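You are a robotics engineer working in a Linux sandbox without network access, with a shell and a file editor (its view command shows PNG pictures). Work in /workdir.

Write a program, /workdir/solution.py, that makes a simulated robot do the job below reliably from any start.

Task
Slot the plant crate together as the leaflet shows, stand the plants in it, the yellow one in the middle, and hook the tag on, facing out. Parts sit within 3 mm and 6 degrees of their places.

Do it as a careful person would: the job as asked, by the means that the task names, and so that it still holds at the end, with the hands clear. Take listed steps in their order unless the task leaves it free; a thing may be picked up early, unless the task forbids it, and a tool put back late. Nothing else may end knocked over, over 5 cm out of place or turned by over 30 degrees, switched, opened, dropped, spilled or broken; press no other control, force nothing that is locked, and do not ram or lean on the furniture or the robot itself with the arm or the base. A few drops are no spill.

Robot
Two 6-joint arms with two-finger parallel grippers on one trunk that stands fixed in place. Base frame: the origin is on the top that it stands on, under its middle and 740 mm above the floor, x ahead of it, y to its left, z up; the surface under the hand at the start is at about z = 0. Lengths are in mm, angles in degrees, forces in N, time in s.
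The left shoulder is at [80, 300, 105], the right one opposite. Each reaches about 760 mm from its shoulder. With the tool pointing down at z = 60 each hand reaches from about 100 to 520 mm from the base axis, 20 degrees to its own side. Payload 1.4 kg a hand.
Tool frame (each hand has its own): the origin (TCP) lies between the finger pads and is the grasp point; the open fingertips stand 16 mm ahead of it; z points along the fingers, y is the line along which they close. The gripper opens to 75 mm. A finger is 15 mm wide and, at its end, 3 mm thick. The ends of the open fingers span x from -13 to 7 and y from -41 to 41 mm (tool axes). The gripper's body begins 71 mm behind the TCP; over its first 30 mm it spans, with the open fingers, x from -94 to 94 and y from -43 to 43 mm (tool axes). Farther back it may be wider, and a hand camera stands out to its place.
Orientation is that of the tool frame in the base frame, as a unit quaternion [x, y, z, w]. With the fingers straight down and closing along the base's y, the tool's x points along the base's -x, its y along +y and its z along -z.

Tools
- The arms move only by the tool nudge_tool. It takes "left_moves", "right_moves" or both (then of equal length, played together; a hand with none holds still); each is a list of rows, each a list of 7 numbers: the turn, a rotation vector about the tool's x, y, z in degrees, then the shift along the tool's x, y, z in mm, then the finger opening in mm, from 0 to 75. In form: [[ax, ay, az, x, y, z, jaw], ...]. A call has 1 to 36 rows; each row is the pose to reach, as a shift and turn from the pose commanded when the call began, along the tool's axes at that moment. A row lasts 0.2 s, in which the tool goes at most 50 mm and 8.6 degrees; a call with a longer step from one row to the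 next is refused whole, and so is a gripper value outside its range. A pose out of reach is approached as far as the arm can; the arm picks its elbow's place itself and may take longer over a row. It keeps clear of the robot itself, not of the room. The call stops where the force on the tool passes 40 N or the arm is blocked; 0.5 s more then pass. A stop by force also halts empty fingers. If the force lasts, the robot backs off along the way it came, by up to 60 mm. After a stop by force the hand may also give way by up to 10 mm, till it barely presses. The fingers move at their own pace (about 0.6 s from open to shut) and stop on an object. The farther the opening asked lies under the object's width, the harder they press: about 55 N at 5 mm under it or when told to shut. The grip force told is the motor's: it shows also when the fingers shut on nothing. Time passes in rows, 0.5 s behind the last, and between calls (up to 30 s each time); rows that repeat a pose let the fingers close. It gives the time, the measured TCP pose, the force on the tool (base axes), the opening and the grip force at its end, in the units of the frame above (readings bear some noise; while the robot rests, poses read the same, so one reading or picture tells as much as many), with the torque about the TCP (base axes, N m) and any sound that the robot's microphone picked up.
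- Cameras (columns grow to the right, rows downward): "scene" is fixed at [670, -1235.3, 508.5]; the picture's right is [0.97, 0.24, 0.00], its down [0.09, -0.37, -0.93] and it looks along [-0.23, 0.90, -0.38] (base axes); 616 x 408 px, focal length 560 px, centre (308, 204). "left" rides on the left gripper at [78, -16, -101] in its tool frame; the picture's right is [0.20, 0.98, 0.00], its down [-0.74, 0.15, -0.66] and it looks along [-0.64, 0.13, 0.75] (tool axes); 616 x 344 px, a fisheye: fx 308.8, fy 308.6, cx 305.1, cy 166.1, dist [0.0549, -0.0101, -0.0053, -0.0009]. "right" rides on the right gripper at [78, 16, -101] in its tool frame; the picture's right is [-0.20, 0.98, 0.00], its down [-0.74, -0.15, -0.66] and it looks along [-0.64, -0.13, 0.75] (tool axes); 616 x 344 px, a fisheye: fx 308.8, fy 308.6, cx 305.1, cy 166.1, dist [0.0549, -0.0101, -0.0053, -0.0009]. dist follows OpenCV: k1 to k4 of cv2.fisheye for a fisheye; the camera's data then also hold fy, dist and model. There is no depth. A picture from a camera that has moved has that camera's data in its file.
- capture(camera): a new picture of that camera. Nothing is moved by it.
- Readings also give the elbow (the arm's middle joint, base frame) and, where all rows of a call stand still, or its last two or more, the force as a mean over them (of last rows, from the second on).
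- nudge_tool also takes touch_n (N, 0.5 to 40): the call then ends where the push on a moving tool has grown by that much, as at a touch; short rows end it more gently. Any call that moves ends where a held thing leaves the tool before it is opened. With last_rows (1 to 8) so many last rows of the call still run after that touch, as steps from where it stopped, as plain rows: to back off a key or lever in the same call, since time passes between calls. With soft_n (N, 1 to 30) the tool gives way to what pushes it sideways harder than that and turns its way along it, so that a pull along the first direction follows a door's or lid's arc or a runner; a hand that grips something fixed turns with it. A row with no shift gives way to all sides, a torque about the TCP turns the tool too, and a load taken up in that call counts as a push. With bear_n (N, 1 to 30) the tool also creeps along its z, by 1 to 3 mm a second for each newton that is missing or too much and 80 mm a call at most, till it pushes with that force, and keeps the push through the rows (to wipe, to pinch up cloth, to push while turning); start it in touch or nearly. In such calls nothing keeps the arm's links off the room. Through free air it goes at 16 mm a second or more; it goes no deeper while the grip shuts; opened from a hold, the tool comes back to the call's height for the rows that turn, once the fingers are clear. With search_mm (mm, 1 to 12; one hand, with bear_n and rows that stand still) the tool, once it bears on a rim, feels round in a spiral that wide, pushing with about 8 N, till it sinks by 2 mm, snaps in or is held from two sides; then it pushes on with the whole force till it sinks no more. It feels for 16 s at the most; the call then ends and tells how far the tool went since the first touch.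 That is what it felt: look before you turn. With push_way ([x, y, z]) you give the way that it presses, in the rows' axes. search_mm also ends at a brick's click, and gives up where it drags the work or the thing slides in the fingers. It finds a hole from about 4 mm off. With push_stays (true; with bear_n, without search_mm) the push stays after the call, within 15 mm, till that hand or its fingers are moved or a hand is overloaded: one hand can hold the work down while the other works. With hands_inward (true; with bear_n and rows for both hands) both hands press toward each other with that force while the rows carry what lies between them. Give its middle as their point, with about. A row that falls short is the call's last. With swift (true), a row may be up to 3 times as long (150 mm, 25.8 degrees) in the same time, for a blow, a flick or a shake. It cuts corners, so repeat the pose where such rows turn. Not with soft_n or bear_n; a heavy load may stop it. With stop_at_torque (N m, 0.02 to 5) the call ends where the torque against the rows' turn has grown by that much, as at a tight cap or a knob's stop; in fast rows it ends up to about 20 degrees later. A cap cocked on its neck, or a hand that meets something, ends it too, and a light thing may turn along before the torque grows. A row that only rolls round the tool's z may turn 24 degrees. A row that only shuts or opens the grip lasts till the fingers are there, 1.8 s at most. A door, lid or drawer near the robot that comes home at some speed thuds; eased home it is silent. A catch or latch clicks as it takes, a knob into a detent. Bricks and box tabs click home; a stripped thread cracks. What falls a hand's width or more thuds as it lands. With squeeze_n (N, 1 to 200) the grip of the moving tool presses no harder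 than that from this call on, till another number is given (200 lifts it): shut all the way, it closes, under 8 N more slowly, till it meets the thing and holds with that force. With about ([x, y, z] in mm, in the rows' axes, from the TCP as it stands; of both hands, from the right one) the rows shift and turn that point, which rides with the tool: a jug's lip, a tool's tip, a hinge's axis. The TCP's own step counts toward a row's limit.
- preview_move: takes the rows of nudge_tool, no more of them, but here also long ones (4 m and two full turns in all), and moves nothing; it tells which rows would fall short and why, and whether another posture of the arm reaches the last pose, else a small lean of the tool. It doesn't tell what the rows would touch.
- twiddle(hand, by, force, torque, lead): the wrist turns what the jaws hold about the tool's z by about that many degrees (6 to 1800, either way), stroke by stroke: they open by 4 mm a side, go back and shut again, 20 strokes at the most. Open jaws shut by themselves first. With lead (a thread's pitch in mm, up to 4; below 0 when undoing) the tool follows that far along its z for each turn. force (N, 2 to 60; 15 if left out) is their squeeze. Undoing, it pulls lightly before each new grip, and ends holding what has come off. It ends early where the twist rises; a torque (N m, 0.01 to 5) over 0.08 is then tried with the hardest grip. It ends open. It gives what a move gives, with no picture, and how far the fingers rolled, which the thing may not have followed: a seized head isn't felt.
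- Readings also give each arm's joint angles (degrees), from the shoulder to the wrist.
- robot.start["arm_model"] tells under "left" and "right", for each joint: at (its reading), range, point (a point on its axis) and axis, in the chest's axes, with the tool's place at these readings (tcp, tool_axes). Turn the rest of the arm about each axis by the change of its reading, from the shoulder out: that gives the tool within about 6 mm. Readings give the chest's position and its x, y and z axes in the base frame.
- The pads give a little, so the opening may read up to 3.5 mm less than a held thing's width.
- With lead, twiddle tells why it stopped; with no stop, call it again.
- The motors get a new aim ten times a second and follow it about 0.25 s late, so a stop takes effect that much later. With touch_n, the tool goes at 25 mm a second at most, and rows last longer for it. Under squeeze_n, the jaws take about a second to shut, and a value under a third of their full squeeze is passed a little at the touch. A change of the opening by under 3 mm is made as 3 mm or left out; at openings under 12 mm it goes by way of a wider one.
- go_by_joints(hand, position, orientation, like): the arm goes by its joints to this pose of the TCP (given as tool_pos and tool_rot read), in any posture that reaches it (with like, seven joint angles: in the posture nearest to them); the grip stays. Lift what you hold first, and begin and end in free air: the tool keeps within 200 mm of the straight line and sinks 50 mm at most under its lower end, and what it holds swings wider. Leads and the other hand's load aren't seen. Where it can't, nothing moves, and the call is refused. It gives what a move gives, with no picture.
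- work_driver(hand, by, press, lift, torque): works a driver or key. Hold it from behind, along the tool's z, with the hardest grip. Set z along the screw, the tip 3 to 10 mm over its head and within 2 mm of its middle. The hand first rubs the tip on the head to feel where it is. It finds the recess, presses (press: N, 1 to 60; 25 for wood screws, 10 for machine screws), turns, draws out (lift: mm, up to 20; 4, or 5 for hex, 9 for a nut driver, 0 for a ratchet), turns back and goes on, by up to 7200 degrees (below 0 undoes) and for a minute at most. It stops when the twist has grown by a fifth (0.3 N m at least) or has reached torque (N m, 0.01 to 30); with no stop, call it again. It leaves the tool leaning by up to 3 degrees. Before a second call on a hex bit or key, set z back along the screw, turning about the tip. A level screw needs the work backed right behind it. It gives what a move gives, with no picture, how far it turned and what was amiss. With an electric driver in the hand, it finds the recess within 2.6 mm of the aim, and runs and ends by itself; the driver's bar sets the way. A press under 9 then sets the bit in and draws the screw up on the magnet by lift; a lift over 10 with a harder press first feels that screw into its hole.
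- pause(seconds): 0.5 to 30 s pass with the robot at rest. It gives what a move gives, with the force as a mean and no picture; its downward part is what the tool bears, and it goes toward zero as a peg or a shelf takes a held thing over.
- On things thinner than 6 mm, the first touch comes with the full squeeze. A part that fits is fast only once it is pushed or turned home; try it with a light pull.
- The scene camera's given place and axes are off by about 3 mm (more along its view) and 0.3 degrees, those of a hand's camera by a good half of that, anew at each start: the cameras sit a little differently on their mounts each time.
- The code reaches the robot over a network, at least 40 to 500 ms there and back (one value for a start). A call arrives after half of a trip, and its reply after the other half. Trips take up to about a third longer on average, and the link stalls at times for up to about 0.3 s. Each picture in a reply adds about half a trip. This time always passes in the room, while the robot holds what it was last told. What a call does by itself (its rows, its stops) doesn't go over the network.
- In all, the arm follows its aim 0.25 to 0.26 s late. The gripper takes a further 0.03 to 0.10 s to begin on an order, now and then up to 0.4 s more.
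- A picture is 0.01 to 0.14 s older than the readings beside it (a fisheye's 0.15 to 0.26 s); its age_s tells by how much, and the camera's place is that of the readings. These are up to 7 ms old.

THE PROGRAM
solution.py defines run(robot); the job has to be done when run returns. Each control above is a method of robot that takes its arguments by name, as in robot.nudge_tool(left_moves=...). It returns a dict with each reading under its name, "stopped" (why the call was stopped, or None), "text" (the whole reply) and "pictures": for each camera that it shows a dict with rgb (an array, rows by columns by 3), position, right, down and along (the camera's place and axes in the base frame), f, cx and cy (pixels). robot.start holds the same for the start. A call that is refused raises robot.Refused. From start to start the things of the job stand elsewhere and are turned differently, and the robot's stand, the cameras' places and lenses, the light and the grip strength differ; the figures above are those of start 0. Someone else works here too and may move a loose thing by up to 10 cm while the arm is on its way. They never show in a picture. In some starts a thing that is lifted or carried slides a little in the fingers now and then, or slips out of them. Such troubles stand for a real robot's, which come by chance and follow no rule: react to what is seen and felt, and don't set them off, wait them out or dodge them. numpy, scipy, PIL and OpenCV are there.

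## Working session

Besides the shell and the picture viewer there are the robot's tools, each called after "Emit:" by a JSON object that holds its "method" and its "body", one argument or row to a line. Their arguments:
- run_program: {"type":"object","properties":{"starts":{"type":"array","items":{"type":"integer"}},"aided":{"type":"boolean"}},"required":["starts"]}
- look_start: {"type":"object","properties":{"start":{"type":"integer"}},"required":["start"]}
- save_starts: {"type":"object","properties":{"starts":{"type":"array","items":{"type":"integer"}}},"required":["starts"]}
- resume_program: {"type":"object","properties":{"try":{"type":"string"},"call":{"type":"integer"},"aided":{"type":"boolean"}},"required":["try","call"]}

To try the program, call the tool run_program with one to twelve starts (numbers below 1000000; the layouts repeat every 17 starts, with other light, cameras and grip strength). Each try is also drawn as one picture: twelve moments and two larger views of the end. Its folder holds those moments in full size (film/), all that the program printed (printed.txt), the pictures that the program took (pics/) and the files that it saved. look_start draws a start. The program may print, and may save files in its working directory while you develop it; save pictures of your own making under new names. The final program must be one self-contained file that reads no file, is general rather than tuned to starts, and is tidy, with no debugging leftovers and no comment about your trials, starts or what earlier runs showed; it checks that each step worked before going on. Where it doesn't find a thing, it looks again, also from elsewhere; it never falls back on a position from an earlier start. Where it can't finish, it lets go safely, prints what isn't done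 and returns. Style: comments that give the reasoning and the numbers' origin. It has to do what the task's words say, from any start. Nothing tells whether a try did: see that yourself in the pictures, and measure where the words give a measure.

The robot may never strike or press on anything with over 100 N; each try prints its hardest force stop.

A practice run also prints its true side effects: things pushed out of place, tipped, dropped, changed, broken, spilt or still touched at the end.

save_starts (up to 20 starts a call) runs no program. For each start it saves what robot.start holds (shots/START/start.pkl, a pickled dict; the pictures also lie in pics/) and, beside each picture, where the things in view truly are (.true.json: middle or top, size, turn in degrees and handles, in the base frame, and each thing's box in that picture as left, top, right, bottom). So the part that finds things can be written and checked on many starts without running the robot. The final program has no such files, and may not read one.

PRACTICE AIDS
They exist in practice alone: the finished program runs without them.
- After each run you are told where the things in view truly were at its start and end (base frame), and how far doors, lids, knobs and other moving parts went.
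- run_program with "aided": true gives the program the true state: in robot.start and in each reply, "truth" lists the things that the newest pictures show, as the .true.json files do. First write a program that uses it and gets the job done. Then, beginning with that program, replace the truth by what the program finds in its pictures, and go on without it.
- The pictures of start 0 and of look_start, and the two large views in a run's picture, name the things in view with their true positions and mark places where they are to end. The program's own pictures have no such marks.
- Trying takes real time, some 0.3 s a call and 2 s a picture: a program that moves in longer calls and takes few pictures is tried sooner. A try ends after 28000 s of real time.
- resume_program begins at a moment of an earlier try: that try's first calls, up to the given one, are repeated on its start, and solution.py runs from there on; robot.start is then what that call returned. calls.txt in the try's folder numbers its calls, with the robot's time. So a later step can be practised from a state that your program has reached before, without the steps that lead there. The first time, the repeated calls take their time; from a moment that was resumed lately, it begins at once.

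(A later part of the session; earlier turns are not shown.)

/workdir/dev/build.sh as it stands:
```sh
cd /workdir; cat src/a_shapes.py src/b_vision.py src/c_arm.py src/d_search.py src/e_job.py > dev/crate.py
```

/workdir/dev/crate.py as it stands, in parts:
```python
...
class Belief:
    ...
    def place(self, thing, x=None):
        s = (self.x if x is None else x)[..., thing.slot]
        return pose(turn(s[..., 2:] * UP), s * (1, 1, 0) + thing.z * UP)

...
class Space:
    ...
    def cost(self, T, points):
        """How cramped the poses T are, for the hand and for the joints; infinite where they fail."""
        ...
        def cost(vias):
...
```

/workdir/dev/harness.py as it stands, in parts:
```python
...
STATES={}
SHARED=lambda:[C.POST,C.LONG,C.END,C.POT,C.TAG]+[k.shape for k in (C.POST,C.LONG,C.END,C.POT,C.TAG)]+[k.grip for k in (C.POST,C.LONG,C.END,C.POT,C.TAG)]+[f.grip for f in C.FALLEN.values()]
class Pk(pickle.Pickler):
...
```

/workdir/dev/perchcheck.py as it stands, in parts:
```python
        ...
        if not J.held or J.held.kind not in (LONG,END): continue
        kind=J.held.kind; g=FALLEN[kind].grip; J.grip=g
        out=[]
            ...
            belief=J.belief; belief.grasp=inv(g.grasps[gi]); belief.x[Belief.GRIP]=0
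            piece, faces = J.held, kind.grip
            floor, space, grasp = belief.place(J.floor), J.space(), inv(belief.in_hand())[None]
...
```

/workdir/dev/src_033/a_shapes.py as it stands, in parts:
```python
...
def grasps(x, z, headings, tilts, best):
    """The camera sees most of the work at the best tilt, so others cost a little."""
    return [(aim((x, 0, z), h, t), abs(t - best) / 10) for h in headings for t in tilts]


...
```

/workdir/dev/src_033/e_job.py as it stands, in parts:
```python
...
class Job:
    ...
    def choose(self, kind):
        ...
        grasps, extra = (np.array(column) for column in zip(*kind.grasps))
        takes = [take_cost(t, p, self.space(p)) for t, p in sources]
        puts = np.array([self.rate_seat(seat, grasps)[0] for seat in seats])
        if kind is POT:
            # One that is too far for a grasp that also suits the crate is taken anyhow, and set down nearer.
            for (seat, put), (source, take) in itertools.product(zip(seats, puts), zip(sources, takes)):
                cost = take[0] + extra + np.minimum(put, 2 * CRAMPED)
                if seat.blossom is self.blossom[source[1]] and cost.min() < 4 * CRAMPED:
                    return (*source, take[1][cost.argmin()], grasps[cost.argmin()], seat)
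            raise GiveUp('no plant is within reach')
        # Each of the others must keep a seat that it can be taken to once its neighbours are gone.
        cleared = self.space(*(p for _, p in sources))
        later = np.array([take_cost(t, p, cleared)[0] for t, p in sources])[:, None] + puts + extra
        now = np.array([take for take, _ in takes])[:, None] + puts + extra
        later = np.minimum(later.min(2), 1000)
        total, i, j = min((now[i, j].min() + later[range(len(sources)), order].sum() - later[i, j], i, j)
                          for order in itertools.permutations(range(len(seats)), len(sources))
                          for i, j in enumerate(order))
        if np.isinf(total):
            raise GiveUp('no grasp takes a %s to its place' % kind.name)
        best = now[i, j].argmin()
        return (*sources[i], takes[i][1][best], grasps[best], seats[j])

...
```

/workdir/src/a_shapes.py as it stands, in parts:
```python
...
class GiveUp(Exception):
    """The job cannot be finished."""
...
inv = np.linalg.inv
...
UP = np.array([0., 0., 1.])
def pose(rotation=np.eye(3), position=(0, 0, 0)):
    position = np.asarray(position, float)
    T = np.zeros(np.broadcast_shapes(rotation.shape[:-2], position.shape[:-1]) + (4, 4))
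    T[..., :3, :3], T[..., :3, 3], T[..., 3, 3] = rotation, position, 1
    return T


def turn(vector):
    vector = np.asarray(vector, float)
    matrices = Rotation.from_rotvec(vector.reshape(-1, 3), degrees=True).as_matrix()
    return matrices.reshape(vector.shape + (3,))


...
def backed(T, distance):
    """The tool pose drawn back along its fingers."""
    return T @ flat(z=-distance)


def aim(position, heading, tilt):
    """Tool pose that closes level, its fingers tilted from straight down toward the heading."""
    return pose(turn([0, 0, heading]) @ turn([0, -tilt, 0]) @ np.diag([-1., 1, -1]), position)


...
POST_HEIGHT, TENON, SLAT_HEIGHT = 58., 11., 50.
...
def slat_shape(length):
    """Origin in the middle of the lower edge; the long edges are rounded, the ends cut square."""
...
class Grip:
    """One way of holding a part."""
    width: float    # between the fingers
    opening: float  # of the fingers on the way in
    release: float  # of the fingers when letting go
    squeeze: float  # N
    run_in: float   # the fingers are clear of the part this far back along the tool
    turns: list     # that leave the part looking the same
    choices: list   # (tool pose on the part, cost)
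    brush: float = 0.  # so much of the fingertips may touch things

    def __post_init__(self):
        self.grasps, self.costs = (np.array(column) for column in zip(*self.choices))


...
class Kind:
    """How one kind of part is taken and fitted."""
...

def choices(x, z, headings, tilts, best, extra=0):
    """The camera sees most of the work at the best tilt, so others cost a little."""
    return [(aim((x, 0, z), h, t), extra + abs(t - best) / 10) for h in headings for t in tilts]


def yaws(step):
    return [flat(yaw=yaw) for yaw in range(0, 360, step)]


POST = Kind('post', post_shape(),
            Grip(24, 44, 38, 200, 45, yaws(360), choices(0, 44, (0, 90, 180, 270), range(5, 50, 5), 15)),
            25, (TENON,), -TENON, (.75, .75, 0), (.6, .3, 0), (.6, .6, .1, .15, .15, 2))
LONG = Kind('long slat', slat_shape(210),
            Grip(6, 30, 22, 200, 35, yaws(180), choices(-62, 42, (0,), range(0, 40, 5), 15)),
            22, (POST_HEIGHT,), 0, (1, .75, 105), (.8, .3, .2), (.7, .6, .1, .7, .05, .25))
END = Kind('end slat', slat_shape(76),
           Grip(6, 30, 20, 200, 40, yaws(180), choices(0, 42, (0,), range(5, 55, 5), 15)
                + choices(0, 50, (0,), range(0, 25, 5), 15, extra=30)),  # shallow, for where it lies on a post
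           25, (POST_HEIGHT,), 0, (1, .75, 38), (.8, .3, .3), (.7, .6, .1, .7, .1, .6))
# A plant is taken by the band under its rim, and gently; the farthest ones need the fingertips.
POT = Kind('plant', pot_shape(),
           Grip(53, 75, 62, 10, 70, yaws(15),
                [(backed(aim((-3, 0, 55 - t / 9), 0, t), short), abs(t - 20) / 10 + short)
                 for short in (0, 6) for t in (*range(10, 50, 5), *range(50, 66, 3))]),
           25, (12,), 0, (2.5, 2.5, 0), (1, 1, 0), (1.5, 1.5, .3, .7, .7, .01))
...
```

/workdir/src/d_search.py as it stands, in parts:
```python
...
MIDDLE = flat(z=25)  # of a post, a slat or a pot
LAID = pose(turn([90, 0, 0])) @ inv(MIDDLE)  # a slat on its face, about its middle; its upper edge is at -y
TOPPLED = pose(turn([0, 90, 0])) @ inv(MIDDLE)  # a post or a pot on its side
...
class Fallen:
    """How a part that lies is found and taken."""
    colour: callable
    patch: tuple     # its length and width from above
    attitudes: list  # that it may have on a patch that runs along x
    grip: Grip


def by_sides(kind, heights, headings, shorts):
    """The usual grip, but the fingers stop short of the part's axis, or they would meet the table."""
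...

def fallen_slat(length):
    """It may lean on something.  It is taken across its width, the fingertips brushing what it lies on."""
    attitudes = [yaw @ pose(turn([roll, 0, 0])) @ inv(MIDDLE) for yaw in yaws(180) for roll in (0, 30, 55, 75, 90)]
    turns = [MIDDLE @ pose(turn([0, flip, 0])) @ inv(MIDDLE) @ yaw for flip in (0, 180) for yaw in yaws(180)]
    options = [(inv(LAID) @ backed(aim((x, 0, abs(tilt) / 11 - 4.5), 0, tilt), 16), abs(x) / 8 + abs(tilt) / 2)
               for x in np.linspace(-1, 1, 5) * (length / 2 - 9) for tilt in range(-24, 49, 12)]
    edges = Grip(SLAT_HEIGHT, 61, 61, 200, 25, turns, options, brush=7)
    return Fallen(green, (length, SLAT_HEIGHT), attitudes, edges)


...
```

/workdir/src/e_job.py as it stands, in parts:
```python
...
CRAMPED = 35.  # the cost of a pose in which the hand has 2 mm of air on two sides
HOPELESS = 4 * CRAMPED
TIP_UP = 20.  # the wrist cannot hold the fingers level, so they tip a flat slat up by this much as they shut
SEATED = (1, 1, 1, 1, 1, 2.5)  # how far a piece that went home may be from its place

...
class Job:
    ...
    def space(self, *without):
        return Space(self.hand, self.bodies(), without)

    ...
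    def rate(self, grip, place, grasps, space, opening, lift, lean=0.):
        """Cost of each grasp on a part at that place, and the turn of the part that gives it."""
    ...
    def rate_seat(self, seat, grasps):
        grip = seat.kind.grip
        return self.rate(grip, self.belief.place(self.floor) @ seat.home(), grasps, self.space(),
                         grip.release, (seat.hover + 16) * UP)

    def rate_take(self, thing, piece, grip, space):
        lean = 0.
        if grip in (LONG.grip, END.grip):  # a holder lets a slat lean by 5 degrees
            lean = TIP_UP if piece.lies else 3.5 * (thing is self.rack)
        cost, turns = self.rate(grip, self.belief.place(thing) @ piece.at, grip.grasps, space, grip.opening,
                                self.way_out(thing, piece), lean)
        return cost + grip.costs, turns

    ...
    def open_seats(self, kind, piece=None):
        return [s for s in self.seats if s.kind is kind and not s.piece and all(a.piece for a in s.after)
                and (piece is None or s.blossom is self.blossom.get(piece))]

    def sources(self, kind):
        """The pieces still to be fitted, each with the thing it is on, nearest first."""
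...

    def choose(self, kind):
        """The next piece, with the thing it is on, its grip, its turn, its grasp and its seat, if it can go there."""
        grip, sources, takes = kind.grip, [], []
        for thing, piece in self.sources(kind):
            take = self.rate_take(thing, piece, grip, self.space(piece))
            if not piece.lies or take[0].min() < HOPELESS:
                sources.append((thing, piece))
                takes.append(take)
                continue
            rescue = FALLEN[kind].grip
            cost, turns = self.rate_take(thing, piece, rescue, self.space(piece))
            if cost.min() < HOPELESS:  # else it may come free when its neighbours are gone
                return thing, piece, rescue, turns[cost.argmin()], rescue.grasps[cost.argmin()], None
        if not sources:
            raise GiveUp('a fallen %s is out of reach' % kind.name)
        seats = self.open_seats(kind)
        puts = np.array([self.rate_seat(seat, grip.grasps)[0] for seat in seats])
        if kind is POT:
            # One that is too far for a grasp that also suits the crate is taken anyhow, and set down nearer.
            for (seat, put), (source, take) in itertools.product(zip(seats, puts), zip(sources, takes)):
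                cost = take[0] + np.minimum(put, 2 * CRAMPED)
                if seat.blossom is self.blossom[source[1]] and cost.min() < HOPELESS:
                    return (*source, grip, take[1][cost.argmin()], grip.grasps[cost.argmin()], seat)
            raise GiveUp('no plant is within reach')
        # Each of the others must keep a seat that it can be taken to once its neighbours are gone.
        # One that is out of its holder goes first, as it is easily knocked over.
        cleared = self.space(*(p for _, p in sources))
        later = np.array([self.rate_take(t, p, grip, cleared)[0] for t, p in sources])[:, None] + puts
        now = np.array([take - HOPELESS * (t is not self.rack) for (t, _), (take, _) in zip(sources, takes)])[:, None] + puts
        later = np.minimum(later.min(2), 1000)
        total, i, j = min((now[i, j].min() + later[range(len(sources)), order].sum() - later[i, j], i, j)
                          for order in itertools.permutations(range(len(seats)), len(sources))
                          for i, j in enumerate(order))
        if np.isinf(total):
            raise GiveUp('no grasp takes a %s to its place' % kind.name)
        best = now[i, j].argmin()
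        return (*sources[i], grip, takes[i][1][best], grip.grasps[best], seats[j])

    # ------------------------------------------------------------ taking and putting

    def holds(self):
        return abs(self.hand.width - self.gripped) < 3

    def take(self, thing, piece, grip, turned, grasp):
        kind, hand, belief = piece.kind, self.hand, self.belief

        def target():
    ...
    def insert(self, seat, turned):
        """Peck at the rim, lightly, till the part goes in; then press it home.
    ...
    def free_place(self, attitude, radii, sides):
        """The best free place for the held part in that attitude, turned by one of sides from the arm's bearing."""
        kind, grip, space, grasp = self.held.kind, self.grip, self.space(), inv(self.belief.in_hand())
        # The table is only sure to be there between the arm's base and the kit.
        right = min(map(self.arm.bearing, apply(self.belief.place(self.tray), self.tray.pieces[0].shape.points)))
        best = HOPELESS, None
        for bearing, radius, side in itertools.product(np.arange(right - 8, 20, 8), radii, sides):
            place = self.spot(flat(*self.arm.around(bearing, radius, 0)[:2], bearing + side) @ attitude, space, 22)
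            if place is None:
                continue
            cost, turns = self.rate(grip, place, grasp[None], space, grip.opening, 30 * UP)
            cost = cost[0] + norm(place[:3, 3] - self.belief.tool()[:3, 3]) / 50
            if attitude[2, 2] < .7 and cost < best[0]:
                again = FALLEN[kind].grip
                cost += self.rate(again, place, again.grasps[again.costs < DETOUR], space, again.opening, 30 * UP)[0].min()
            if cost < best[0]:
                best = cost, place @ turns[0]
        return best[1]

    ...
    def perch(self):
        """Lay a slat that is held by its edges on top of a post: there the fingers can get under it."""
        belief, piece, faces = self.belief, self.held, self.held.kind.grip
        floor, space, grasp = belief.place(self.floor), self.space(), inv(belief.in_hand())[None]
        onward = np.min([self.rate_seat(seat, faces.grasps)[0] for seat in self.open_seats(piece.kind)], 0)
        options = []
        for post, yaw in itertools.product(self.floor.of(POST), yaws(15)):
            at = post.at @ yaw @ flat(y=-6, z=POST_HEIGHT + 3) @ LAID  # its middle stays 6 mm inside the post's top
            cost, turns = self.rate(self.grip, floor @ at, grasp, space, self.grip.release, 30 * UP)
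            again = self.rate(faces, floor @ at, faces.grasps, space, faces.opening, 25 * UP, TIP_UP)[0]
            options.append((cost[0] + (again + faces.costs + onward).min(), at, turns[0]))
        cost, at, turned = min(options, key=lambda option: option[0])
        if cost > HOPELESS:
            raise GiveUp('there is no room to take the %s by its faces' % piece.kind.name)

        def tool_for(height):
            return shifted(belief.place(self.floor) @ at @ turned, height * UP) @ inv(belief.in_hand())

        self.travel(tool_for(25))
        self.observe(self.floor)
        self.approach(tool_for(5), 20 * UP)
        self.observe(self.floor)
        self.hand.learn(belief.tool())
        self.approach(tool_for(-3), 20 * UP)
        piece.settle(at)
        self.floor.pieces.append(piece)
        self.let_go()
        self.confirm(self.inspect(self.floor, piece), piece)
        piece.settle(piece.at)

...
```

View /workdir/v/a.png

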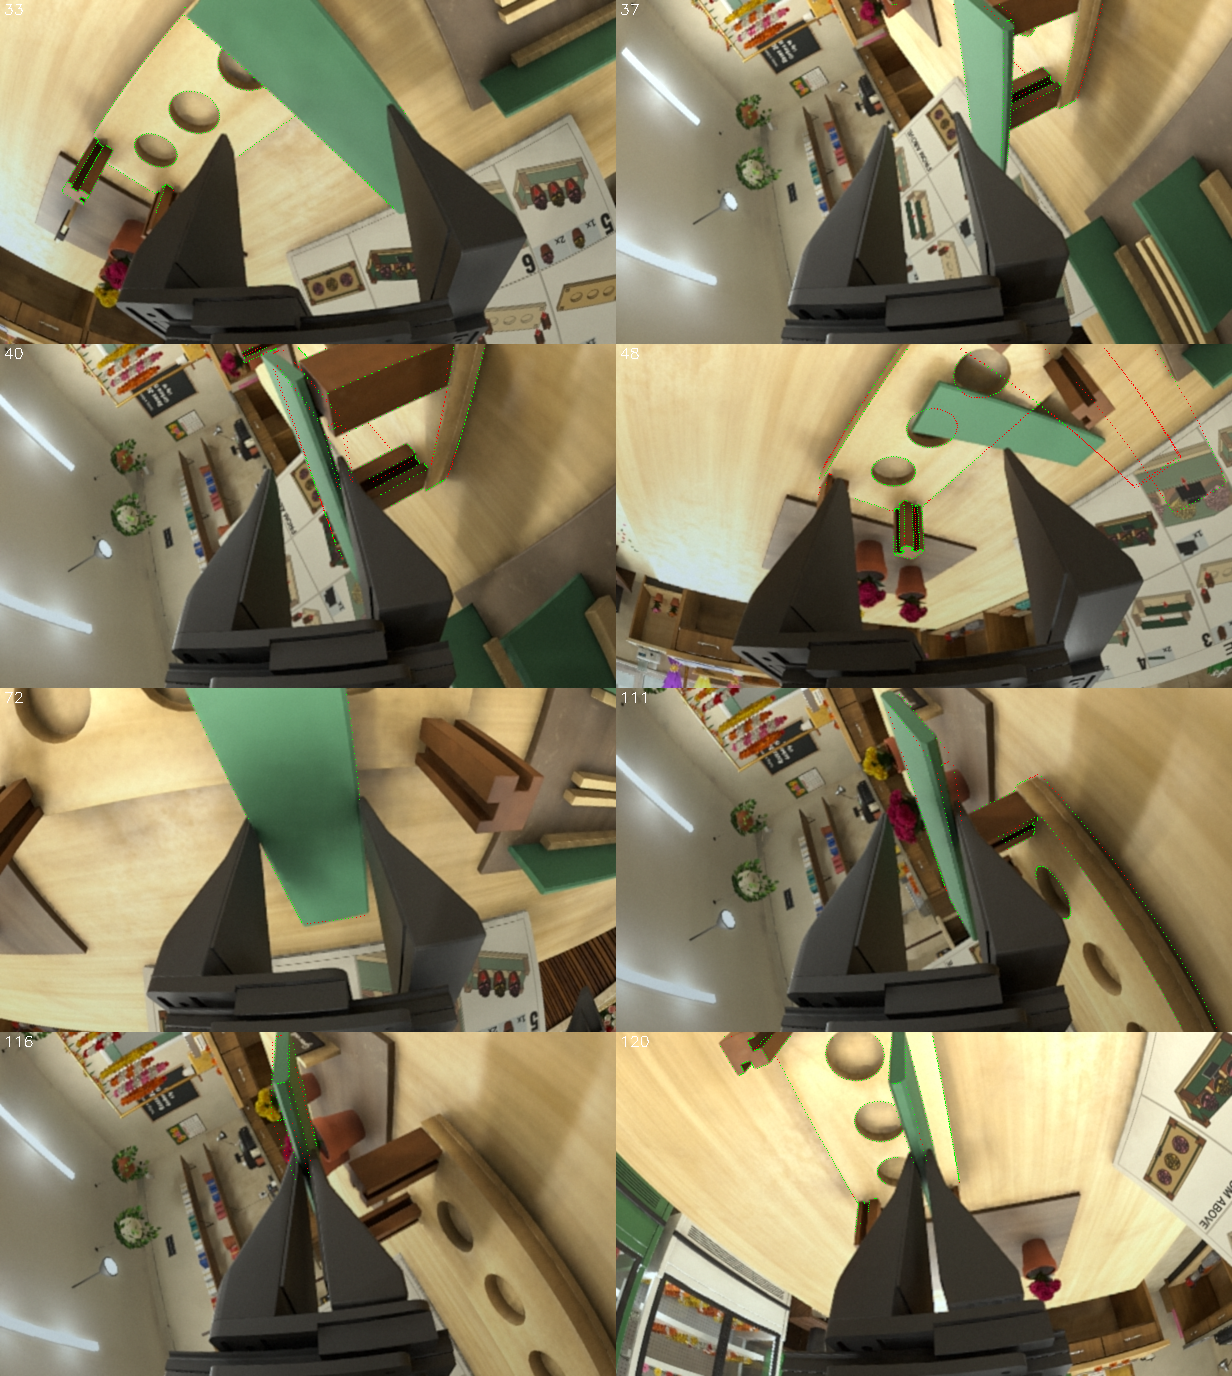

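```bash
cd /workdir && python - <<'E'
import sys; sys.path.insert(0,'dev'); from ed import *
sub('a_shapes',"""    brush: float = 0.  # so much of the fingertips may touch things
""","""    lean: float = 0.   # the fingers may tip the part about its lower edge by this much as they shut
    brush: float = 0.  # so much of the fingertips may touch things
""")
sub('a_shapes',"""LONG = Kind('long slat', slat_shape(210),
            Grip(6, 30, 22, 200, 35, yaws(180), choices(-62, 42, (0,), range(0, 40, 5), 15)),
""","""# A holder lets a slat lean by 5 degrees.  A long one is taken so near its end that the camera sees that.
LONG = Kind('long slat', slat_shape(210),
            Grip(6, 30, 22, 200, 35, yaws(180), choices(-62, 42, (0,), range(0, 40, 5), 15), lean=3.5),
""")
sub('a_shapes',"""                + choices(0, 50, (0,), range(0, 25, 5), 15, extra=30)),  # shallow, for where it lies on a post
""","""                + choices(0, 50, (0,), range(0, 25, 5), 15, extra=30), lean=3.5),  # shallow, to take it off a post
""")
sub('d_search',"""    attitudes: list  # that it may have on a patch that runs along x
    grip: Grip
""","""    attitudes: list  # that it may have on a patch that runs along x
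    direct: Grip     # with which it can go straight to its seat
    rescue: Grip     # for where there is no room for that
""")
cut('d_search',"def fallen_slat(length):",None,'''def fallen_slat(kind, length):
    """It may lean on something.  Lying flat, it is taken by its edges, the fingertips brushing the ground."""
    attitudes = [yaw @ pose(turn([roll, 0, 0])) @ inv(MIDDLE) for yaw in yaws(180) for roll in (0, 30, 55, 75, 90)]
    turns = [MIDDLE @ pose(turn([0, flip, 0])) @ inv(MIDDLE) @ yaw for flip in (0, 180) for yaw in yaws(180)]
    options = [(inv(LAID) @ backed(aim((x, 0, abs(tilt) / 11 - 4.5), 0, tilt), 16), abs(x) / 8 + abs(tilt) / 2)
               for x in np.linspace(-1, 1, 5) * (length / 2 - 9) for tilt in range(-24, 49, 12)]
    # The wrist gets no nearer than 20 degrees to level fingers; the lower one then lifts the edge by 17 mm.
    return Fallen(green, (length, SLAT_HEIGHT), attitudes, replace(kind.grip, opening=56, lean=20),
                  Grip(SLAT_HEIGHT, 61, 61, 200, 25, turns, options, brush=7))


FALLEN = {POST: Fallen(reddish, (66, 24), [yaw @ TOPPLED @ roll for yaw in yaws(180) for roll in yaws(90)],
                       POST.grip, by_sides(POST, (44, 30, 14), (0, 90, 180, 270), (8, 11))),
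          POT: Fallen(reddish, (50, 46), [yaw @ TOPPLED for yaw in yaws(30)],
                      POT.grip, by_sides(POT, (45,), (0,), (3, 8))),
          LONG: fallen_slat(LONG, 210), END: fallen_slat(END, 76)}
''')
sub('e_job',"TIP_UP = 20.  # the wrist cannot hold the fingers level, so they tip a flat slat up by this much as they shut\n","")
cut('e_job',"        lean = 0.\n        if grip in (LONG","        cost, turns = self.rate(grip, self.belief.place(thing) @ piece.at","        lean = 0. if thing is self.floor and not piece.lies else grip.lean\n")
sub('e_job',"""        grip, sources, takes = kind.grip, [], []
        for thing, piece in self.sources(kind):
            take = self.rate_take(thing, piece, grip, self.space(piece))
            if not piece.lies or take[0].min() < HOPELESS:
                sources.append((thing, piece))
                takes.append(take)
                continue
            rescue = FALLEN[kind].grip
""","""        sources, takes = [], []
        for thing, piece in self.sources(kind):
            grip = FALLEN[kind].direct if piece.lies else kind.grip
            take = self.rate_take(thing, piece, grip, self.space(piece))
            if not piece.lies or take[0].min() < HOPELESS:
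                sources.append((thing, piece, grip))
                takes.append(take)
                continue
            rescue = FALLEN[kind].rescue
""")
sub('e_job',"""        seats = self.open_seats(kind)
        puts = np.array([self.rate_seat(seat, grip.grasps)[0] for seat in seats])
""","""        seats, grasps = self.open_seats(kind), kind.grip.grasps
        puts = np.array([self.rate_seat(seat, grasps)[0] for seat in seats])
""")
sub('e_job',"return (*source, grip, take[1][cost.argmin()], grip.grasps[cost.argmin()], seat)","return (*source, take[1][cost.argmin()], grasps[cost.argmin()], seat)")
cut('e_job',"        cleared = self.space(*(p for _, p in sources))","        total, i, j =","""        cleared = self.space(*(piece for _, piece, _ in sources))
        later = np.array([self.rate_take(*source, cleared)[0] for source in sources])[:, None] + puts
        now = np.array([take[0] - HOPELESS * (source[0] is not self.rack) for source, take in zip(sources, takes)])
        now, later = now[:, None] + puts, np.minimum(later.min(2), 1000)
""")
sub('e_job',"return (*sources[i], grip, takes[i][1][best], grip.grasps[best], seats[j])","return (*sources[i], takes[i][1][best], grasps[best], seats[j])")
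sub('e_job',"again = FALLEN[kind].grip","again = FALLEN[kind].rescue")
sub('e_job',"belief, piece, faces = self.belief, self.held, self.held.kind.grip","belief, piece, faces = self.belief, self.held, FALLEN[self.held.kind].direct")
sub('e_job',"faces.opening, 25 * UP, TIP_UP)[0]","faces.opening, 25 * UP, faces.lean)[0]")
E
sed -i 's/+\[f.grip for f in C.FALLEN.values()\]/+[f.rescue for f in C.FALLEN.values()]+[C.FALLEN[k].direct for k in (C.LONG,C.END)]/' dev/harness.py
sed -i 's/faces = J.held, kind.grip/faces = J.held, FALLEN[kind].direct/; s/TIP_UP/faces.lean/; s/g=FALLEN\[kind\].grip/g=FALLEN[kind].rescue/' dev/perchcheck.py
sh dev/build.sh; python dev/perchcheck.py 028_start41 & python dev/perchcheck.py 028_start46; wait; grep -n "TAKE\|INSERT" runs/028_start46/detail.txt | cut -c1-100
```

```text
028_start46 164 long slat [ 31.   9.  20.   1.   2. 112. -46. -60.] [  26.    4.   21.    0.    4. -113.   46.  -90.] 10.7s
028_start46 194 long slat [ 31.   9.  20.   1.   2. 113. -46. -61.] [  25.    4.   21.    0.    4. -112.   46.  -90.] 10.6s
028_start46 222 end slat [  33.    3.   29.    0.    4. -112.  -44.  -89.] [  33.    3.   29.    0.    4. -112.  -44.  -89.] 18.3s
028_start46 252 end slat [  34.    3.   30.    0.    4. -112.  -44.  -89.] [  33.    3.   30.    0.    4. -112.  -44.  -89.] 14.5s
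028_start41 181 long slat [  25.    4.   20.    0.    3. -112.  -45.   30.] [  22.    2.   20.    0.    3. -112.  -45.   45.] 13.8s
028_start41 213 long slat [  28.    6.   20.    1.    7. -112.  -44. -105.] [  25.    2.   20.    1.    7. -112.  -44.   60.] 11.3s
028_start41 243 end slat [  34.    5.   28.    0.    5. -112.  -45.  -75.] [  33.    3.   28.    0.    5. -112.  -45.  -75.] 15.6s
028_start41 273 end slat [  34.    5.   28.    0.    5. -113.  -44.  -74.] [  33.    3.   28.    0.    5. -113.  -44.  -74.] 16.2s
7:[38] TAKE post timber board [ -26. -110.] heading 180 tilt 15 t 38.0 cpu 57
14:[51] INSERT post [-112.   45.] turn 0
39:[67] TAKE post timber board [  78. -110.] heading 0 tilt 5 t 123.2 cpu 62
46:[80] INSERT post [-112.  -45.] turn 0
67:[94] TAKE post timber board [  26.3 -109.8] heading 90 tilt 10 t 166.3 cpu 66
74:[109] INSERT post [112. -45.] turn 0
95:[123] TAKE post timber board [ -78.7 -109.7] heading -180 tilt 15 t 213.9 cpu 70
102:[136] INSERT post [112.  45.] turn 0
131:[154] TAKE long slat timber board [-0.2 60.3] heading 180 tilt 25 t 272.6 cpu 76
138:[167] INSERT long slat [ 0.  47.5] turn 0
163:[183] TAKE long slat timber board [  0.1 120.4] heading 180 tilt 15 t 328.3 cpu 80
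170:[197] INSERT long slat [  0.  -47.5] turn 0
191:[211] TAKE end slat timber board [ 58.3 -20.2] heading -180 tilt 20 t 383.2 cpu 87
198:[225] INSERT end slat [114.5   0. ] turn 0
222:[241] TAKE end slat timber board [-58.  -19.6] heading -180 tilt 15 t 442.6 cpu 95
229:[255] INSERT end slat [-114.5    0. ] turn 0
260:[273] TAKE plant pink plant [0. 0.] heading 0 tilt 30 t 508.1 cpu 114
269:[287] INSERT plant [-66.   0.] turn 120
294:[305] TAKE plant other pink plant [0. 0.] heading 0 tilt 50 t 569.7 cpu 121
303:[319] INSERT plant [66.  0.] turn 60
327:[335] TAKE plant yellow plant [0. 0.] heading -15 tilt 56 t 626.4 cpu 128
336:[349] INSERT plant [0. 0.] turn 90
359:[366] TAKE tag plant board [  0.3 -99.9] heading -1 tilt 35 t 684.6 cpu 134
366:[382] INSERT tag [  0.  -47.5] turn 0
```

```bash
cd /workdir && python - <<'E'
import sys; sys.path.insert(0,'dev'); from ed import *
sub('a_shapes',"""choices(0, 42, (0,), range(5, 55, 5), 15)
                + choices(0, 50, (0,), range(0, 25, 5), 15, extra=30), lean=3.5),  # shallow, to take it off a post
""","""choices(0, 42, (0,), range(5, 55, 5), 15), lean=3.5),
""")
sub('a_shapes',"def choices(x, z, headings, tilts, best, extra=0):","def choices(x, z, headings, tilts, best):")
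sub('a_shapes',"extra + abs(t - best) / 10","abs(t - best) / 10")
sub('d_search',"def fallen_slat(kind, length):","def fallen_slat(kind, length, faces):")
sub('d_search',"replace(kind.grip, opening=56, lean=20)","replace(kind.grip, opening=56, lean=20, choices=faces)")
sub('d_search',"          LONG: fallen_slat(LONG, 210), END: fallen_slat(END, 76)}","""          LONG: fallen_slat(LONG, 210, LONG.grip.choices),
          END: fallen_slat(END, 76, choices(0, 50, (0,), range(0, 30, 5), 15))}  # shallow, to miss a post under it""")
cut('e_job',"        seats, grasps = self.open_seats(kind), kind.grip.grasps","    # ------------------------------------------------------------ taking and putting",'''        seats = self.open_seats(kind)
        puts = {grip: np.array([self.rate_seat(seat, grip.grasps)[0] for seat in seats])
                for grip in {grip for _, _, grip in sources}}

        def pick(i, j, cost):
            best = cost.argmin()
            return (*sources[i], takes[i][1][best], sources[i][2].grasps[best], seats[j])

        if kind is POT:
            # One that is too far for a grasp that also suits the crate is taken anyhow, and set down nearer.
            for j, i in itertools.product(range(len(seats)), range(len(sources))):
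                cost = takes[i][0] + np.minimum(puts[POT.grip][j], 2 * CRAMPED)
                if seats[j].blossom is self.blossom[sources[i][1]] and cost.min() < HOPELESS:
                    return pick(i, j, cost)
            raise GiveUp('no plant is within reach')
        # Each of the others must keep a seat that it can be taken to once its neighbours are gone.
        # One that is out of its holder goes first, as it is easily knocked over.
        cleared = self.space(*(piece for _, piece, _ in sources))
        later = np.minimum([(self.rate_take(*source, cleared)[0] + puts[source[2]]).min(1) for source in sources], 1000)
        now = [take[0] + puts[grip] - HOPELESS * (thing is not self.rack)
               for (thing, _, grip), take in zip(sources, takes)]
        total, i, j = min((now[i][j].min() + later[range(len(sources)), order].sum() - later[i, j], i, j)
                          for order in itertools.permutations(range(len(seats)), len(sources))
                          for i, j in enumerate(order))
        if np.isinf(total):
            raise GiveUp('no grasp takes a %s to its place' % kind.name)
        return pick(i, j, now[i][j])

''')
E
sh dev/build.sh; python dev/perchcheck.py 028_start41 & python dev/perchcheck.py 028_start46; wait; echo '{"try":"028_start46","call":211,"parts":2,"rise":[60]}' > dev/inject.json
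```

```text
028_start41 181 long slat [  25.    4.   20.    0.    3. -112.  -45.   30.] [  22.    2.   20.    0.    3. -112.  -45.   45.] 15.2s
028_start41 213 long slat [  28.    6.   20.    1.    7. -112.  -44. -105.] [  25.    2.   20.    1.    7. -112.  -44.   60.] 13.9s
028_start41 243 end slat [  25.    3.   21.    0.    3. -112.  -45.   15.] [  24.    3.   21.    0.    3. -112.  -45.   15.] 12.3s
028_start41 273 end slat [  31.    5.   20.    5.    5. -113.  -44.  -74.] [  29.    3.   20.    5.    5. -113.  -44.  -74.] 14.9s
028_start46 164 long slat [ 31.   9.  20.   1.   2. 112. -46. -60.] [  26.    4.   21.    0.    4. -113.   46.  -90.] 16.0s
028_start46 194 long slat [ 31.   9.  20.   1.   2. 113. -46. -61.] [  25.    4.   21.    0.    4. -112.   46.  -90.] 16.0s
028_start46 222 end slat [  26.    3.   22.    0.    5. -112.  -44.  -89.] [  26.    3.   22.    0.    5. -112.  -44.  -89.] 12.7s
028_start46 252 end slat [  27.    3.   23.    0.    5. -112.  -44.  -89.] [  27.    3.   23.    0.    5. -112.  -44.  -89.] 13.0s
```

Emit:
{"method": "resume_program", "body": {
  "try": "028_start46",
  "call": 211
}}

```text
start 46: the program ran to its end; ended at 522 s after 73 calls; force stops 0; side effects: none; picture: runs/037_start46/film.png
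truly, at the start (base frame, mm): crate floor middle [384.0, -322.0, 10.0], turned -62.0 degrees; grooved corner post middle [81.0, -77.0, 44.0], turned -51.0 degrees; grooved corner post middle [114.0, -118.0, 44.0], turned 39.0 degrees; grooved corner post middle [146.0, -158.0, 44.0], turned 39.0 degrees; grooved corner post middle [179.0, -199.0, 44.0], turned -51.0 degrees; long slat middle [310.0, 6.0, 33.0], turned -51.0 degrees; long slat middle [263.0, -32.0, 33.0], turned -51.0 degrees; end slat middle [164.0, -36.0, 33.0], turned -51.0 degrees; end slat middle [237.0, -127.0, 33.0], turned -51.0 degrees; pink dwarf dianthus middle [608.0, -453.0, 54.0], turned 52.0 degrees; yellow dwarf dianthus middle [714.0, -511.0, 54.0], turned 122.0 degrees; pink dwarf dianthus middle [709.0, -405.0, 54.0], turned -168.0 degrees; chalk tag middle [599.0, -560.0, 34.0], turned -38.0 degrees; crate timber board middle [216.0, -69.0, 10.0], turned -51.0 degrees; plant crate leaflet middle [584.0, -16.0, 133.0], turned -44.0 degrees; crate plant board middle [661.0, -482.0, 24.0], turned -38.0 degrees
truly, at the end (base frame, mm): crate floor middle [384.0, -322.0, 10.0], turned -62.0 degrees; grooved corner post middle [477.0, -398.0, 44.0], turned 119.0 degrees; grooved corner post middle [371.0, -201.0, 44.0], turned -151.0 degrees; grooved corner post middle [398.0, -441.0, 44.0], turned 29.0 degrees; grooved corner post middle [291.0, -244.0, 44.0], turned -61.0 degrees; long slat middle [342.0, -344.0, 45.0], turned 118.0 degrees; long slat middle [426.0, -298.0, 45.0], turned 118.0 degrees; end slat middle [330.0, -220.0, 45.0], turned -151.0 degrees; end slat middle [440.0, -421.0, 45.0], turned -151.0 degrees; pink dwarf dianthus middle [608.0, -453.0, 54.0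], turned 52.0 degrees; yellow dwarf dianthus middle [714.0, -511.0, 54.0], turned 122.0 degrees; pink dwarf dianthus middle [709.0, -405.0, 54.0], turned -168.0 degrees; chalk tag middle [599.0, -560.0, 34.0], turned -38.0 degrees; plant crate leaflet middle [584.0, -16.0, 133.0], turned -44.0 degrees; crate timber board middle [216.0, -69.0, 10.0], turned -51.0 degrees; crate plant board middle [661.0, -482.0, 24.0], turned -38.0 degrees
Trying again: a part has slipped
parts done
```

```bash
cd /workdir && grep -v " lag \|held n\|see crate" runs/037_start46/detail.txt | cut -c1-170 | head -30; echo '{"try":"028_start46","call":211,"parts":2,"rise":[90,100]}' > dev/inject.json
```

```text
[0] TAKE end slat timber board [ 58.3 -20.2] heading -180 tilt 20 t 0 cpu 1
[3]   see timber board n510 0.94 d0 [223.5 -69.5 -51.1] off [ 0.1 -0.1  0.2 -2.3  1.7  2.1] 
[6]   see timber board n506 0.96 d1 [223.3 -69.6 -51.1] off [ 0.1 -0.1  0.2 -2.2  1.8  2. ] 
[11]  miss [ 0.7 -0.7 -1.8 -0.   0.4 -0.2] w 4.9
[11] slip at 60
[11] INJECTED slip
[12] SAY Trying again: a part has slipped
[15]   see timber board n320 0.90 d0 [224.  -70.3 -51.1] off [ 0.1 -0.1  0.2 -2.1  1.8  1.9] 
[15]   refit end slat n66 0.76 d12 [ 57.3 -21.3   7.7   6.2  -0.2  -0.3] 
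[15] TAKE end slat timber board [ 57.3 -20. ] heading 180 tilt 20 t 412.5 cpu 4
[17]   see timber board n470 0.86 d1 [224.1 -70.1 -51. ] off [ 0.1 -0.2  0.4 -2.3  1.6  1.7] 
[20]   see timber board n528 0.84 d2 [223.4 -70.3 -51. ] off [ 0.1 -0.2  0.3 -2.2  1.8  1.7] 
[25]  miss [-1.  -0.4 -2.2  0.1  0.1 -0.2] w 4.9
[28] INSERT end slat [114.5   0. ] turn 0
[30]  ERR [-0.37, 4.64, -0.32, 80.46] F [0.0, 1.0, -0.8]
[32]  ERR [0.3, -0.9, 0.23, 65.73] F [1.8, -1.8, 0.8]
[34]  ERR [-0.07, -0.0, 0.38, 61.32] F [2.7, -0.8, 0.6]
[36]  ERR [0.11, 0.09, 0.49, 51.37] F [4.4, -2.3, 1.9]
[38]  ERR [0.66, -0.28, 0.09, 2.04] F [0.5, -0.7, 1.1]
[40]  ERR [1.1, -0.62, -0.09, -0.12] F [1.4, -0.7, 5.2]
[40] HOME
[44]   refit end slat n27 0.84 d0 [113.8   0.9  20.6   0.1  -0.1  89.9] 
[44] TAKE end slat timber board [-57.9 -19.7] heading -180 tilt 15 t 465.0 cpu 9
[47]   see timber board n291 0.91 d4 [223.9 -69.8 -51.2] off [ 0.1 -0.1  0.6 -2.5  1.6  1.9] 
[50]   see timber board n294 0.95 d0 [223.8 -69.6 -51.2] off [ 0.1 -0.2  0.7 -2.5  1.7  1.9] 
[55]  miss [-1.5 -0.7 -3.9  0.3 -0.4 -0.2] w 4.9
[58] INSERT end slat [-114.5    0. ] turn 0
[60]  ERR [-2.34, -1.31, -0.6, 81.35] F [-1.6, -2.1, -2.6]
[62]  ERR [0.83, 0.13, 0.01, 66.74] F [2.2, 0.3, 1.3]
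[64]  ERR [0.39, 0.05, 0.05, 61.08] F [1.7, -0.1, 1.7]
```

Emit:
{"method": "resume_program", "body": {
  "try": "028_start46",
  "call": 211
}}

```text
start 46: the program ran to its end; ended at 1397 s after 332 calls; force stops 0; side effects: none; picture: runs/038_start46/film.png
truly, at the start (base frame, mm): crate floor middle [384.0, -322.0, 10.0], turned -62.0 degrees; grooved corner post middle [81.0, -77.0, 44.0], turned -51.0 degrees; grooved corner post middle [114.0, -118.0, 44.0], turned 39.0 degrees; grooved corner post middle [146.0, -158.0, 44.0], turned 39.0 degrees; grooved corner post middle [179.0, -199.0, 44.0], turned -51.0 degrees; long slat middle [310.0, 6.0, 33.0], turned -51.0 degrees; long slat middle [263.0, -32.0, 33.0], turned -51.0 degrees; end slat middle [164.0, -36.0, 33.0], turned -51.0 degrees; end slat middle [237.0, -127.0, 33.0], turned -51.0 degrees; pink dwarf dianthus middle [608.0, -453.0, 54.0], turned 52.0 degrees; yellow dwarf dianthus middle [714.0, -511.0, 54.0], turned 122.0 degrees; pink dwarf dianthus middle [709.0, -405.0, 54.0], turned -168.0 degrees; chalk tag middle [599.0, -560.0, 34.0], turned -38.0 degrees; crate timber board middle [216.0, -69.0, 10.0], turned -51.0 degrees; plant crate leaflet middle [584.0, -16.0, 133.0], turned -44.0 degrees; crate plant board middle [661.0, -482.0, 24.0], turned -38.0 degrees
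truly, at the end (base frame, mm): crate floor middle [379.0, -329.0, 10.0], turned -56.0 degrees; grooved corner post middle [479.0, -397.0, 44.0], turned 123.0 degrees; grooved corner post middle [354.0, -211.0, 44.0], turned -147.0 degrees; grooved corner post middle [404.0, -447.0, 44.0], turned 34.0 degrees; grooved corner post middle [279.0, -262.0, 44.0], turned -56.0 degrees; long slat middle [340.0, -356.0, 45.0], turned 124.0 degrees; long slat middle [419.0, -303.0, 45.0], turned 124.0 degrees; end slat middle [315.0, -235.0, 51.0], turned -145.0 degrees; end slat middle [306.0, -232.0, 23.0], turned -42.0 degrees; pink dwarf dianthus middle [608.0, -453.0, 54.0], turned 52.0 degrees; yellow dwarf dianthus middle [714.0, -511.0, 54.0], turned 122.0 degrees; pink dwarf dianthus middle [709.0, -405.0, 54.0], turned -168.0 degrees; chalk tag middle [599.0, -560.0, 34.0], turned -38.0 degrees; plant crate leaflet middle [584.0, -16.0, 133.0], turned -44.0 degrees; crate timber board middle [216.0, -69.0, 10.0], turned -51.0 degrees; crate plant board middle [661.0, -482.0, 24.0], turned -38.0 degrees
Trying again: a part has slipped
Trying again: the loose part is not where it was
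Trying again: the loose part is not where it was
Trying again: a part has slipped
Trying again: the loose part is not where it was
Trying again: the loose part is not where it was
Trying again: the loose part is not where it was
Trying again: the loose part is not where it was
Trying again: the loose part is not where it was
Trying again: the loose part is not where it was
Trying again: the loose part is not where it was
Trying again: the loose part is not where it was
Trying again: the loose part is not where it was
Trying again: the loose part is not where it was
Trying again: the loose part is not where it was
Trying again: the loose part is not where it was
Trying again: the loose part is not where it was
Trying again: the loose part is not where it was
Trying again: the loose part is not where it was
Stopped: too many attempts at one part
```

```bash
cd /workdir; grep -v " lag \|see timber\|see plant" runs/038_start46/detail.txt | cut -c1-170 | head -90
```

```text
[0] TAKE end slat timber board [ 58.3 -20.2] heading -180 tilt 20 t 0 cpu 1
[11]   held n52 0.84 d0 [-0.4  0.   1.6  0.  -0.6 -0. ] mount [0.1 0.1 0.1] w 4.9 
[11]  miss [ 0.5 -0.8 -0.9 -0.1  0.2  0.1] w 4.9
[12] slip at 90
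[12] INJECTED slip
[13] SAY Trying again: a part has slipped
[16]   refit end slat n69 0.08 d0 [ 58. -20.   8.   0.   0.   0.] FAIL False
[16] SAY Trying again: the loose part is not where it was
[16] FIND loose part
[18]   see crate floor n910 0.94 d1 [ 392.7 -323.6  -61.5] off [ 0.2 -0.3  0.2 -2.1  1.8  2.1] 
[22] locate_lying True [ 282.8 -187.3    0. ] 12.118483604121423 [ 0.   0.   0.  58.2 98.6 95.8]
[24]   see loose part n75 0.94 d0 [ 282.7 -188.9    0.1] off [ 0.3 -0.3  0.2 -2.1  1.7  2.1] 
[24]   see crate floor n950 0.92 d0 [ 392.7 -323.6  -61.5] off [ 0.4 -0.3  0.1 -2.1  1.8  2.1] 
[24] TAKE end slat loose part [0. 0.] heading 126 tilt 90 t 439.1 cpu 22
[26]   see loose part n80 0.82 d3 [ 283.1 -188.8    0.6] off [ 0.3 -0.   0.1 -2.4  1.7  2.7] 
[29]   see loose part n99 0.78 d0 [ 283.  -188.7    0.6] off [ 0.3  0.   0.1 -2.4  1.9  2.9] 
[34] SAY Trying again: the loose part is not where it was
[36] FIND loose part
[39]   see crate floor n967 0.94 d0 [ 392.9 -323.7  -61.5] off [ 0.4 -0.2 -0.  -2.   1.7  2.1] 
[43] locate_lying True [ 271.  -193.4    0. ] 10.18001550491735 [ 0.   0.   0.  60.7 95.3 94.3]
[45]   see loose part n75 0.94 d0 [ 270.4 -194.9   -0.1] off [ 0.4 -0.2  0.  -2.1  1.7  2.2] 
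[45]   see crate floor n830 0.94 d0 [ 393.  -323.3  -61.5] off [ 0.4 -0.2 -0.  -2.1  1.8  2.1] 
[45] TAKE end slat loose part [0. 0.] heading -57 tilt 90 t 491.8 cpu 41
[47]   see loose part n98 0.83 d0 [ 270.3 -195.3    0. ] off [ 0.4 -0.3 -0.2 -2.   1.6  2.2] 
[50]   see loose part n100 0.73 d1 [ 270.5 -195.6    0.2] off [ 0.5 -0.1 -0.3 -2.1  1.5  2.9] 
[55]   held n72 0.66 d0 [ 0.8 -0.   0.5  0.   1.7  0.3] mount [ 0.  -0.2  0. ] w 48.6 
[55]  miss [-2.1  2.1 -2.9 -0.5 -0.1  0.7] w 48.6
[56] slip at 100
[56] INJECTED slip
[57] SAY Trying again: a part has slipped
[58] SAY Trying again: the loose part is not where it was
[58] FIND loose part
[60]   see crate floor n868 0.95 d3 [ 393.8 -322.9  -61.4] off [ 0.2 -0.2 -0.1 -2.1  1.7  2.1] 
[64] locate_lying False [ 346.1 -223.9    0. ] 0.0 [0. 0. 0. 0. 0. 0.]
[71] locate_lying True [ 322.3 -224.     0. ] 19.928554729644702 [  0.    0.    0.   15.4  -8.3 -55.4]
[73]   see loose part n52 0.89 d0 [ 322.2 -225.2   -0. ] off [ 0.3 -0.2  0.1 -2.2  1.7  2.2] 
[73]   see crate floor n872 0.95 d0 [ 393.4 -322.7  -61.4] off [ 0.4 -0.2  0.  -2.2  1.7  2.2] 
[73] TAKE end slat timber board [-58.4 -20.2] heading 180 tilt 15 t 593.2 cpu 119
[83]   held n67 0.90 d0 [ 0.6  0.   2.5  0.  -0.1 -0.1] mount [ 0.  -0.2 -0.1] w 4.9 
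[83]  miss [-0.2 -0.8 -1.8 -0.1 -0.2  0.1] w 4.9
[86]   held n70 0.79 d0 [ 0.5  0.   2.4  0.1  0.2 -0.1] mount [ 0.  -0.2 -0.1] w 4.9 
[86]   see crate floor n785 0.95 d2 [ 392.5 -323.1  -61.3] off [ 0.4 -0.3  0.1 -2.1  1.4  1.9] 
[86] INSERT end slat [-114.5    0. ] turn 0
[88]   held n65 0.91 d0 [ 0.5 -0.   2.6  0.1  0.2 -0.1] mount [ 0.1 -0.1 -0.1] w 4.9 
[88]   see crate floor n781 0.96 d2 [ 392.4 -322.9  -61.3] off [ 0.3 -0.4  0.2 -2.1  1.6  2. ] 
[88]  ERR [-2.99, -1.01, -0.71, 79.24] F [-4.4, -2.8, -4.3]
[90]   held n61 0.90 d0 [ 0.5 -0.   2.7  0.1  0.3 -0.1] mount [ 0.1 -0.1 -0.2] w 4.9 
[90]   see crate floor n651 0.95 d0 [ 392.3 -322.8  -61.3] off [ 0.2 -0.3  0.2 -2.   1.6  1.9] 
[90]  ERR [2.54, 0.44, 0.12, 66.72] F [1.9, 0.6, 1.3]
[92]   held n66 0.88 d0 [ 0.5 -0.   2.8  0.   0.3 -0.1] mount [ 0.1 -0.1 -0.2] w 4.9 
[92]   see crate floor n726 0.95 d0 [ 392.2 -322.8  -61.3] off [ 0.2 -0.3  0.1 -2.   1.5  1.9] 
[92]  ERR [-0.18, -0.39, -0.2, 60.73] F [1.3, 0.2, 0.9]
[94]   held n59 0.78 d0 [ 0.4 -0.   2.8  0.   0.3 -0.1] mount [ 0.1 -0.1 -0.2] w 4.9 
[94]   see crate floor n659 0.95 d0 [ 392.3 -322.6  -61.3] off [ 0.2 -0.4  0.1 -1.9  1.5  1.9] 
[94]  ERR [-0.16, -0.28, -0.25, 52.35] F [1.9, 0.1, 1.2]
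[96]   held n17 0.76 d1 [ 0.4 -0.   2.8  0.   0.3 -0.1] mount [ 0.1 -0.1 -0.2] w 4.9 FAIL
[96]   see crate floor n575 0.67 d0 [ 392.3 -322.5  -61.3] off [ 0.2 -0.4  0.1 -1.8  1.6  1.9] 
[96]  ERR [-2.83, -1.16, -0.84, 8.99] F [2.2, -0.1, 10.8]
[98]   held n11 0.67 d0 [ 0.4 -0.   2.8  0.   0.3 -0.1] mount [ 0.1 -0.1 -0.2] w 4.9 FAIL
[98]   see crate floor n547 0.72 d9 [ 387.4 -326.   -60.4] off [ 0.2  0.   0.2 -1.4  2.5  1.7] 
[98]  ERR [2.27, -2.67, -1.89, 4.65] F [-1.0, -0.8, 19.4]
[100]   held n10 0.65 d0 [ 0.4 -0.   2.8  0.   0.3 -0.1] mount [ 0.1 -0.1 -0.1] w 4.9 FAIL
[100]   see crate floor n600 0.81 d6 [ 388.7 -325.2  -60.7] off [ 0.2 -0.1  0.1 -1.5  2.3  1.7] 
[100]  ERR [4.32, -2.51, -1.03, 2.15] F [-3.0, -0.5, 23.3]
[100] HOME
[104]   see crate floor n757 0.95 d12 [ 390.  -324.6  -61.1] off [ 0.2 -0.5  0.2 -1.5  1.9  1.7] 
[104]   refit end slat n23 0.74 d0 [-115.7    0.1   19.6   -1.    -1.    89.8] 
[109]   see loose part n40 0.41 d14 [ 321.5 -225.1    0.2] off [ 0.2 -0.5  0.2 -1.5  1.9  1.7] FAIL False
[109] SAY Trying again: the loose part is not where it was
[109] FIND loose part
[111]   see crate floor n917 0.92 d3 [ 390.8 -324.5  -61.4] off [ 0.2 -0.6  0.3 -1.8  1.6  1.9] 
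[115] locate_lying True [ 350.4 -210.     0. ] 20.550157591125526 [  0.    0.    0.   71.8 -40.7 -48.7]
[117]   see loose part n94 0.85 d0 [ 351.9 -209.6   -0.1] off [ 0.3 -0.7  0.3 -1.8  1.6  1.9] 
[117]   see crate floor n995 0.96 d2 [ 391.  -324.6  -61.4] off [ 0.3 -0.7  0.4 -1.9  1.6  1.8] 
[117] TAKE end slat loose part [0. 0.] heading 123 tilt 90 t 687.1 cpu 152
[119]   see loose part n34 0.79 d0 [ 352.1 -209.6    0. ] off [ 0.2 -0.7  0.4 -1.9  1.6  1.9] 
[122]   see loose part n45 0.70 d0 [ 352.  -209.7    0. ] off [ 0.2 -0.6  0.3 -2.   1.6  1.8] 
[127] SAY Trying again: the loose part is not where it was
[129] FIND loose part
[132]   see crate floor n982 0.95 d4 [ 388.3 -326.6  -59.3] off [ 0.2 -0.6  0.3 -1.9  1.6  1.9] 
[136] locate_lying True [ 340.3 -207.7    0. ] 21.41917102859702 [  0.    0.    0.   80.8 -35.3 -36.8]
[138]   see loose part n30 0.86 d0 [ 340.3 -207.7    0. ] off [ 0.2 -0.6  0.3 -1.9  1.6  1.9] FAIL None
[138] SAY Trying again: the loose part is not where it was
[138] FIND loose part
[140]   see crate floor n1014 0.97 d0 [ 387.9 -326.6  -59.3] off [ 0.3 -0.8  0.5 -2.   1.7  1.9] 
[146] locate_lying False [ 340.3 -207.7   -0. ] 21.41917102859702 [  0.    0.    0.   80.8 -35.3 -36.8]
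[153] locate_lying True [ 338.9 -207.4    0. ] 19.312084063062173 [  0.    0.    0.   74.6 -33.2 -37.1]
[155]   see loose part n44 0.79 d0 [ 339.4 -208.    -0.5] off [ 0.4 -0.8  0.6 -1.9  1.6  1.9] 
[155]   see crate floor n1017 0.95 d0 [ 387.8 -326.4  -59.2] off [ 0.4 -0.9  0.7 -2.1  1.7  1.9] 
[155] TAKE end slat loose part [0. 0.] heading 134 tilt 90 t 792.2 cpu 221
```

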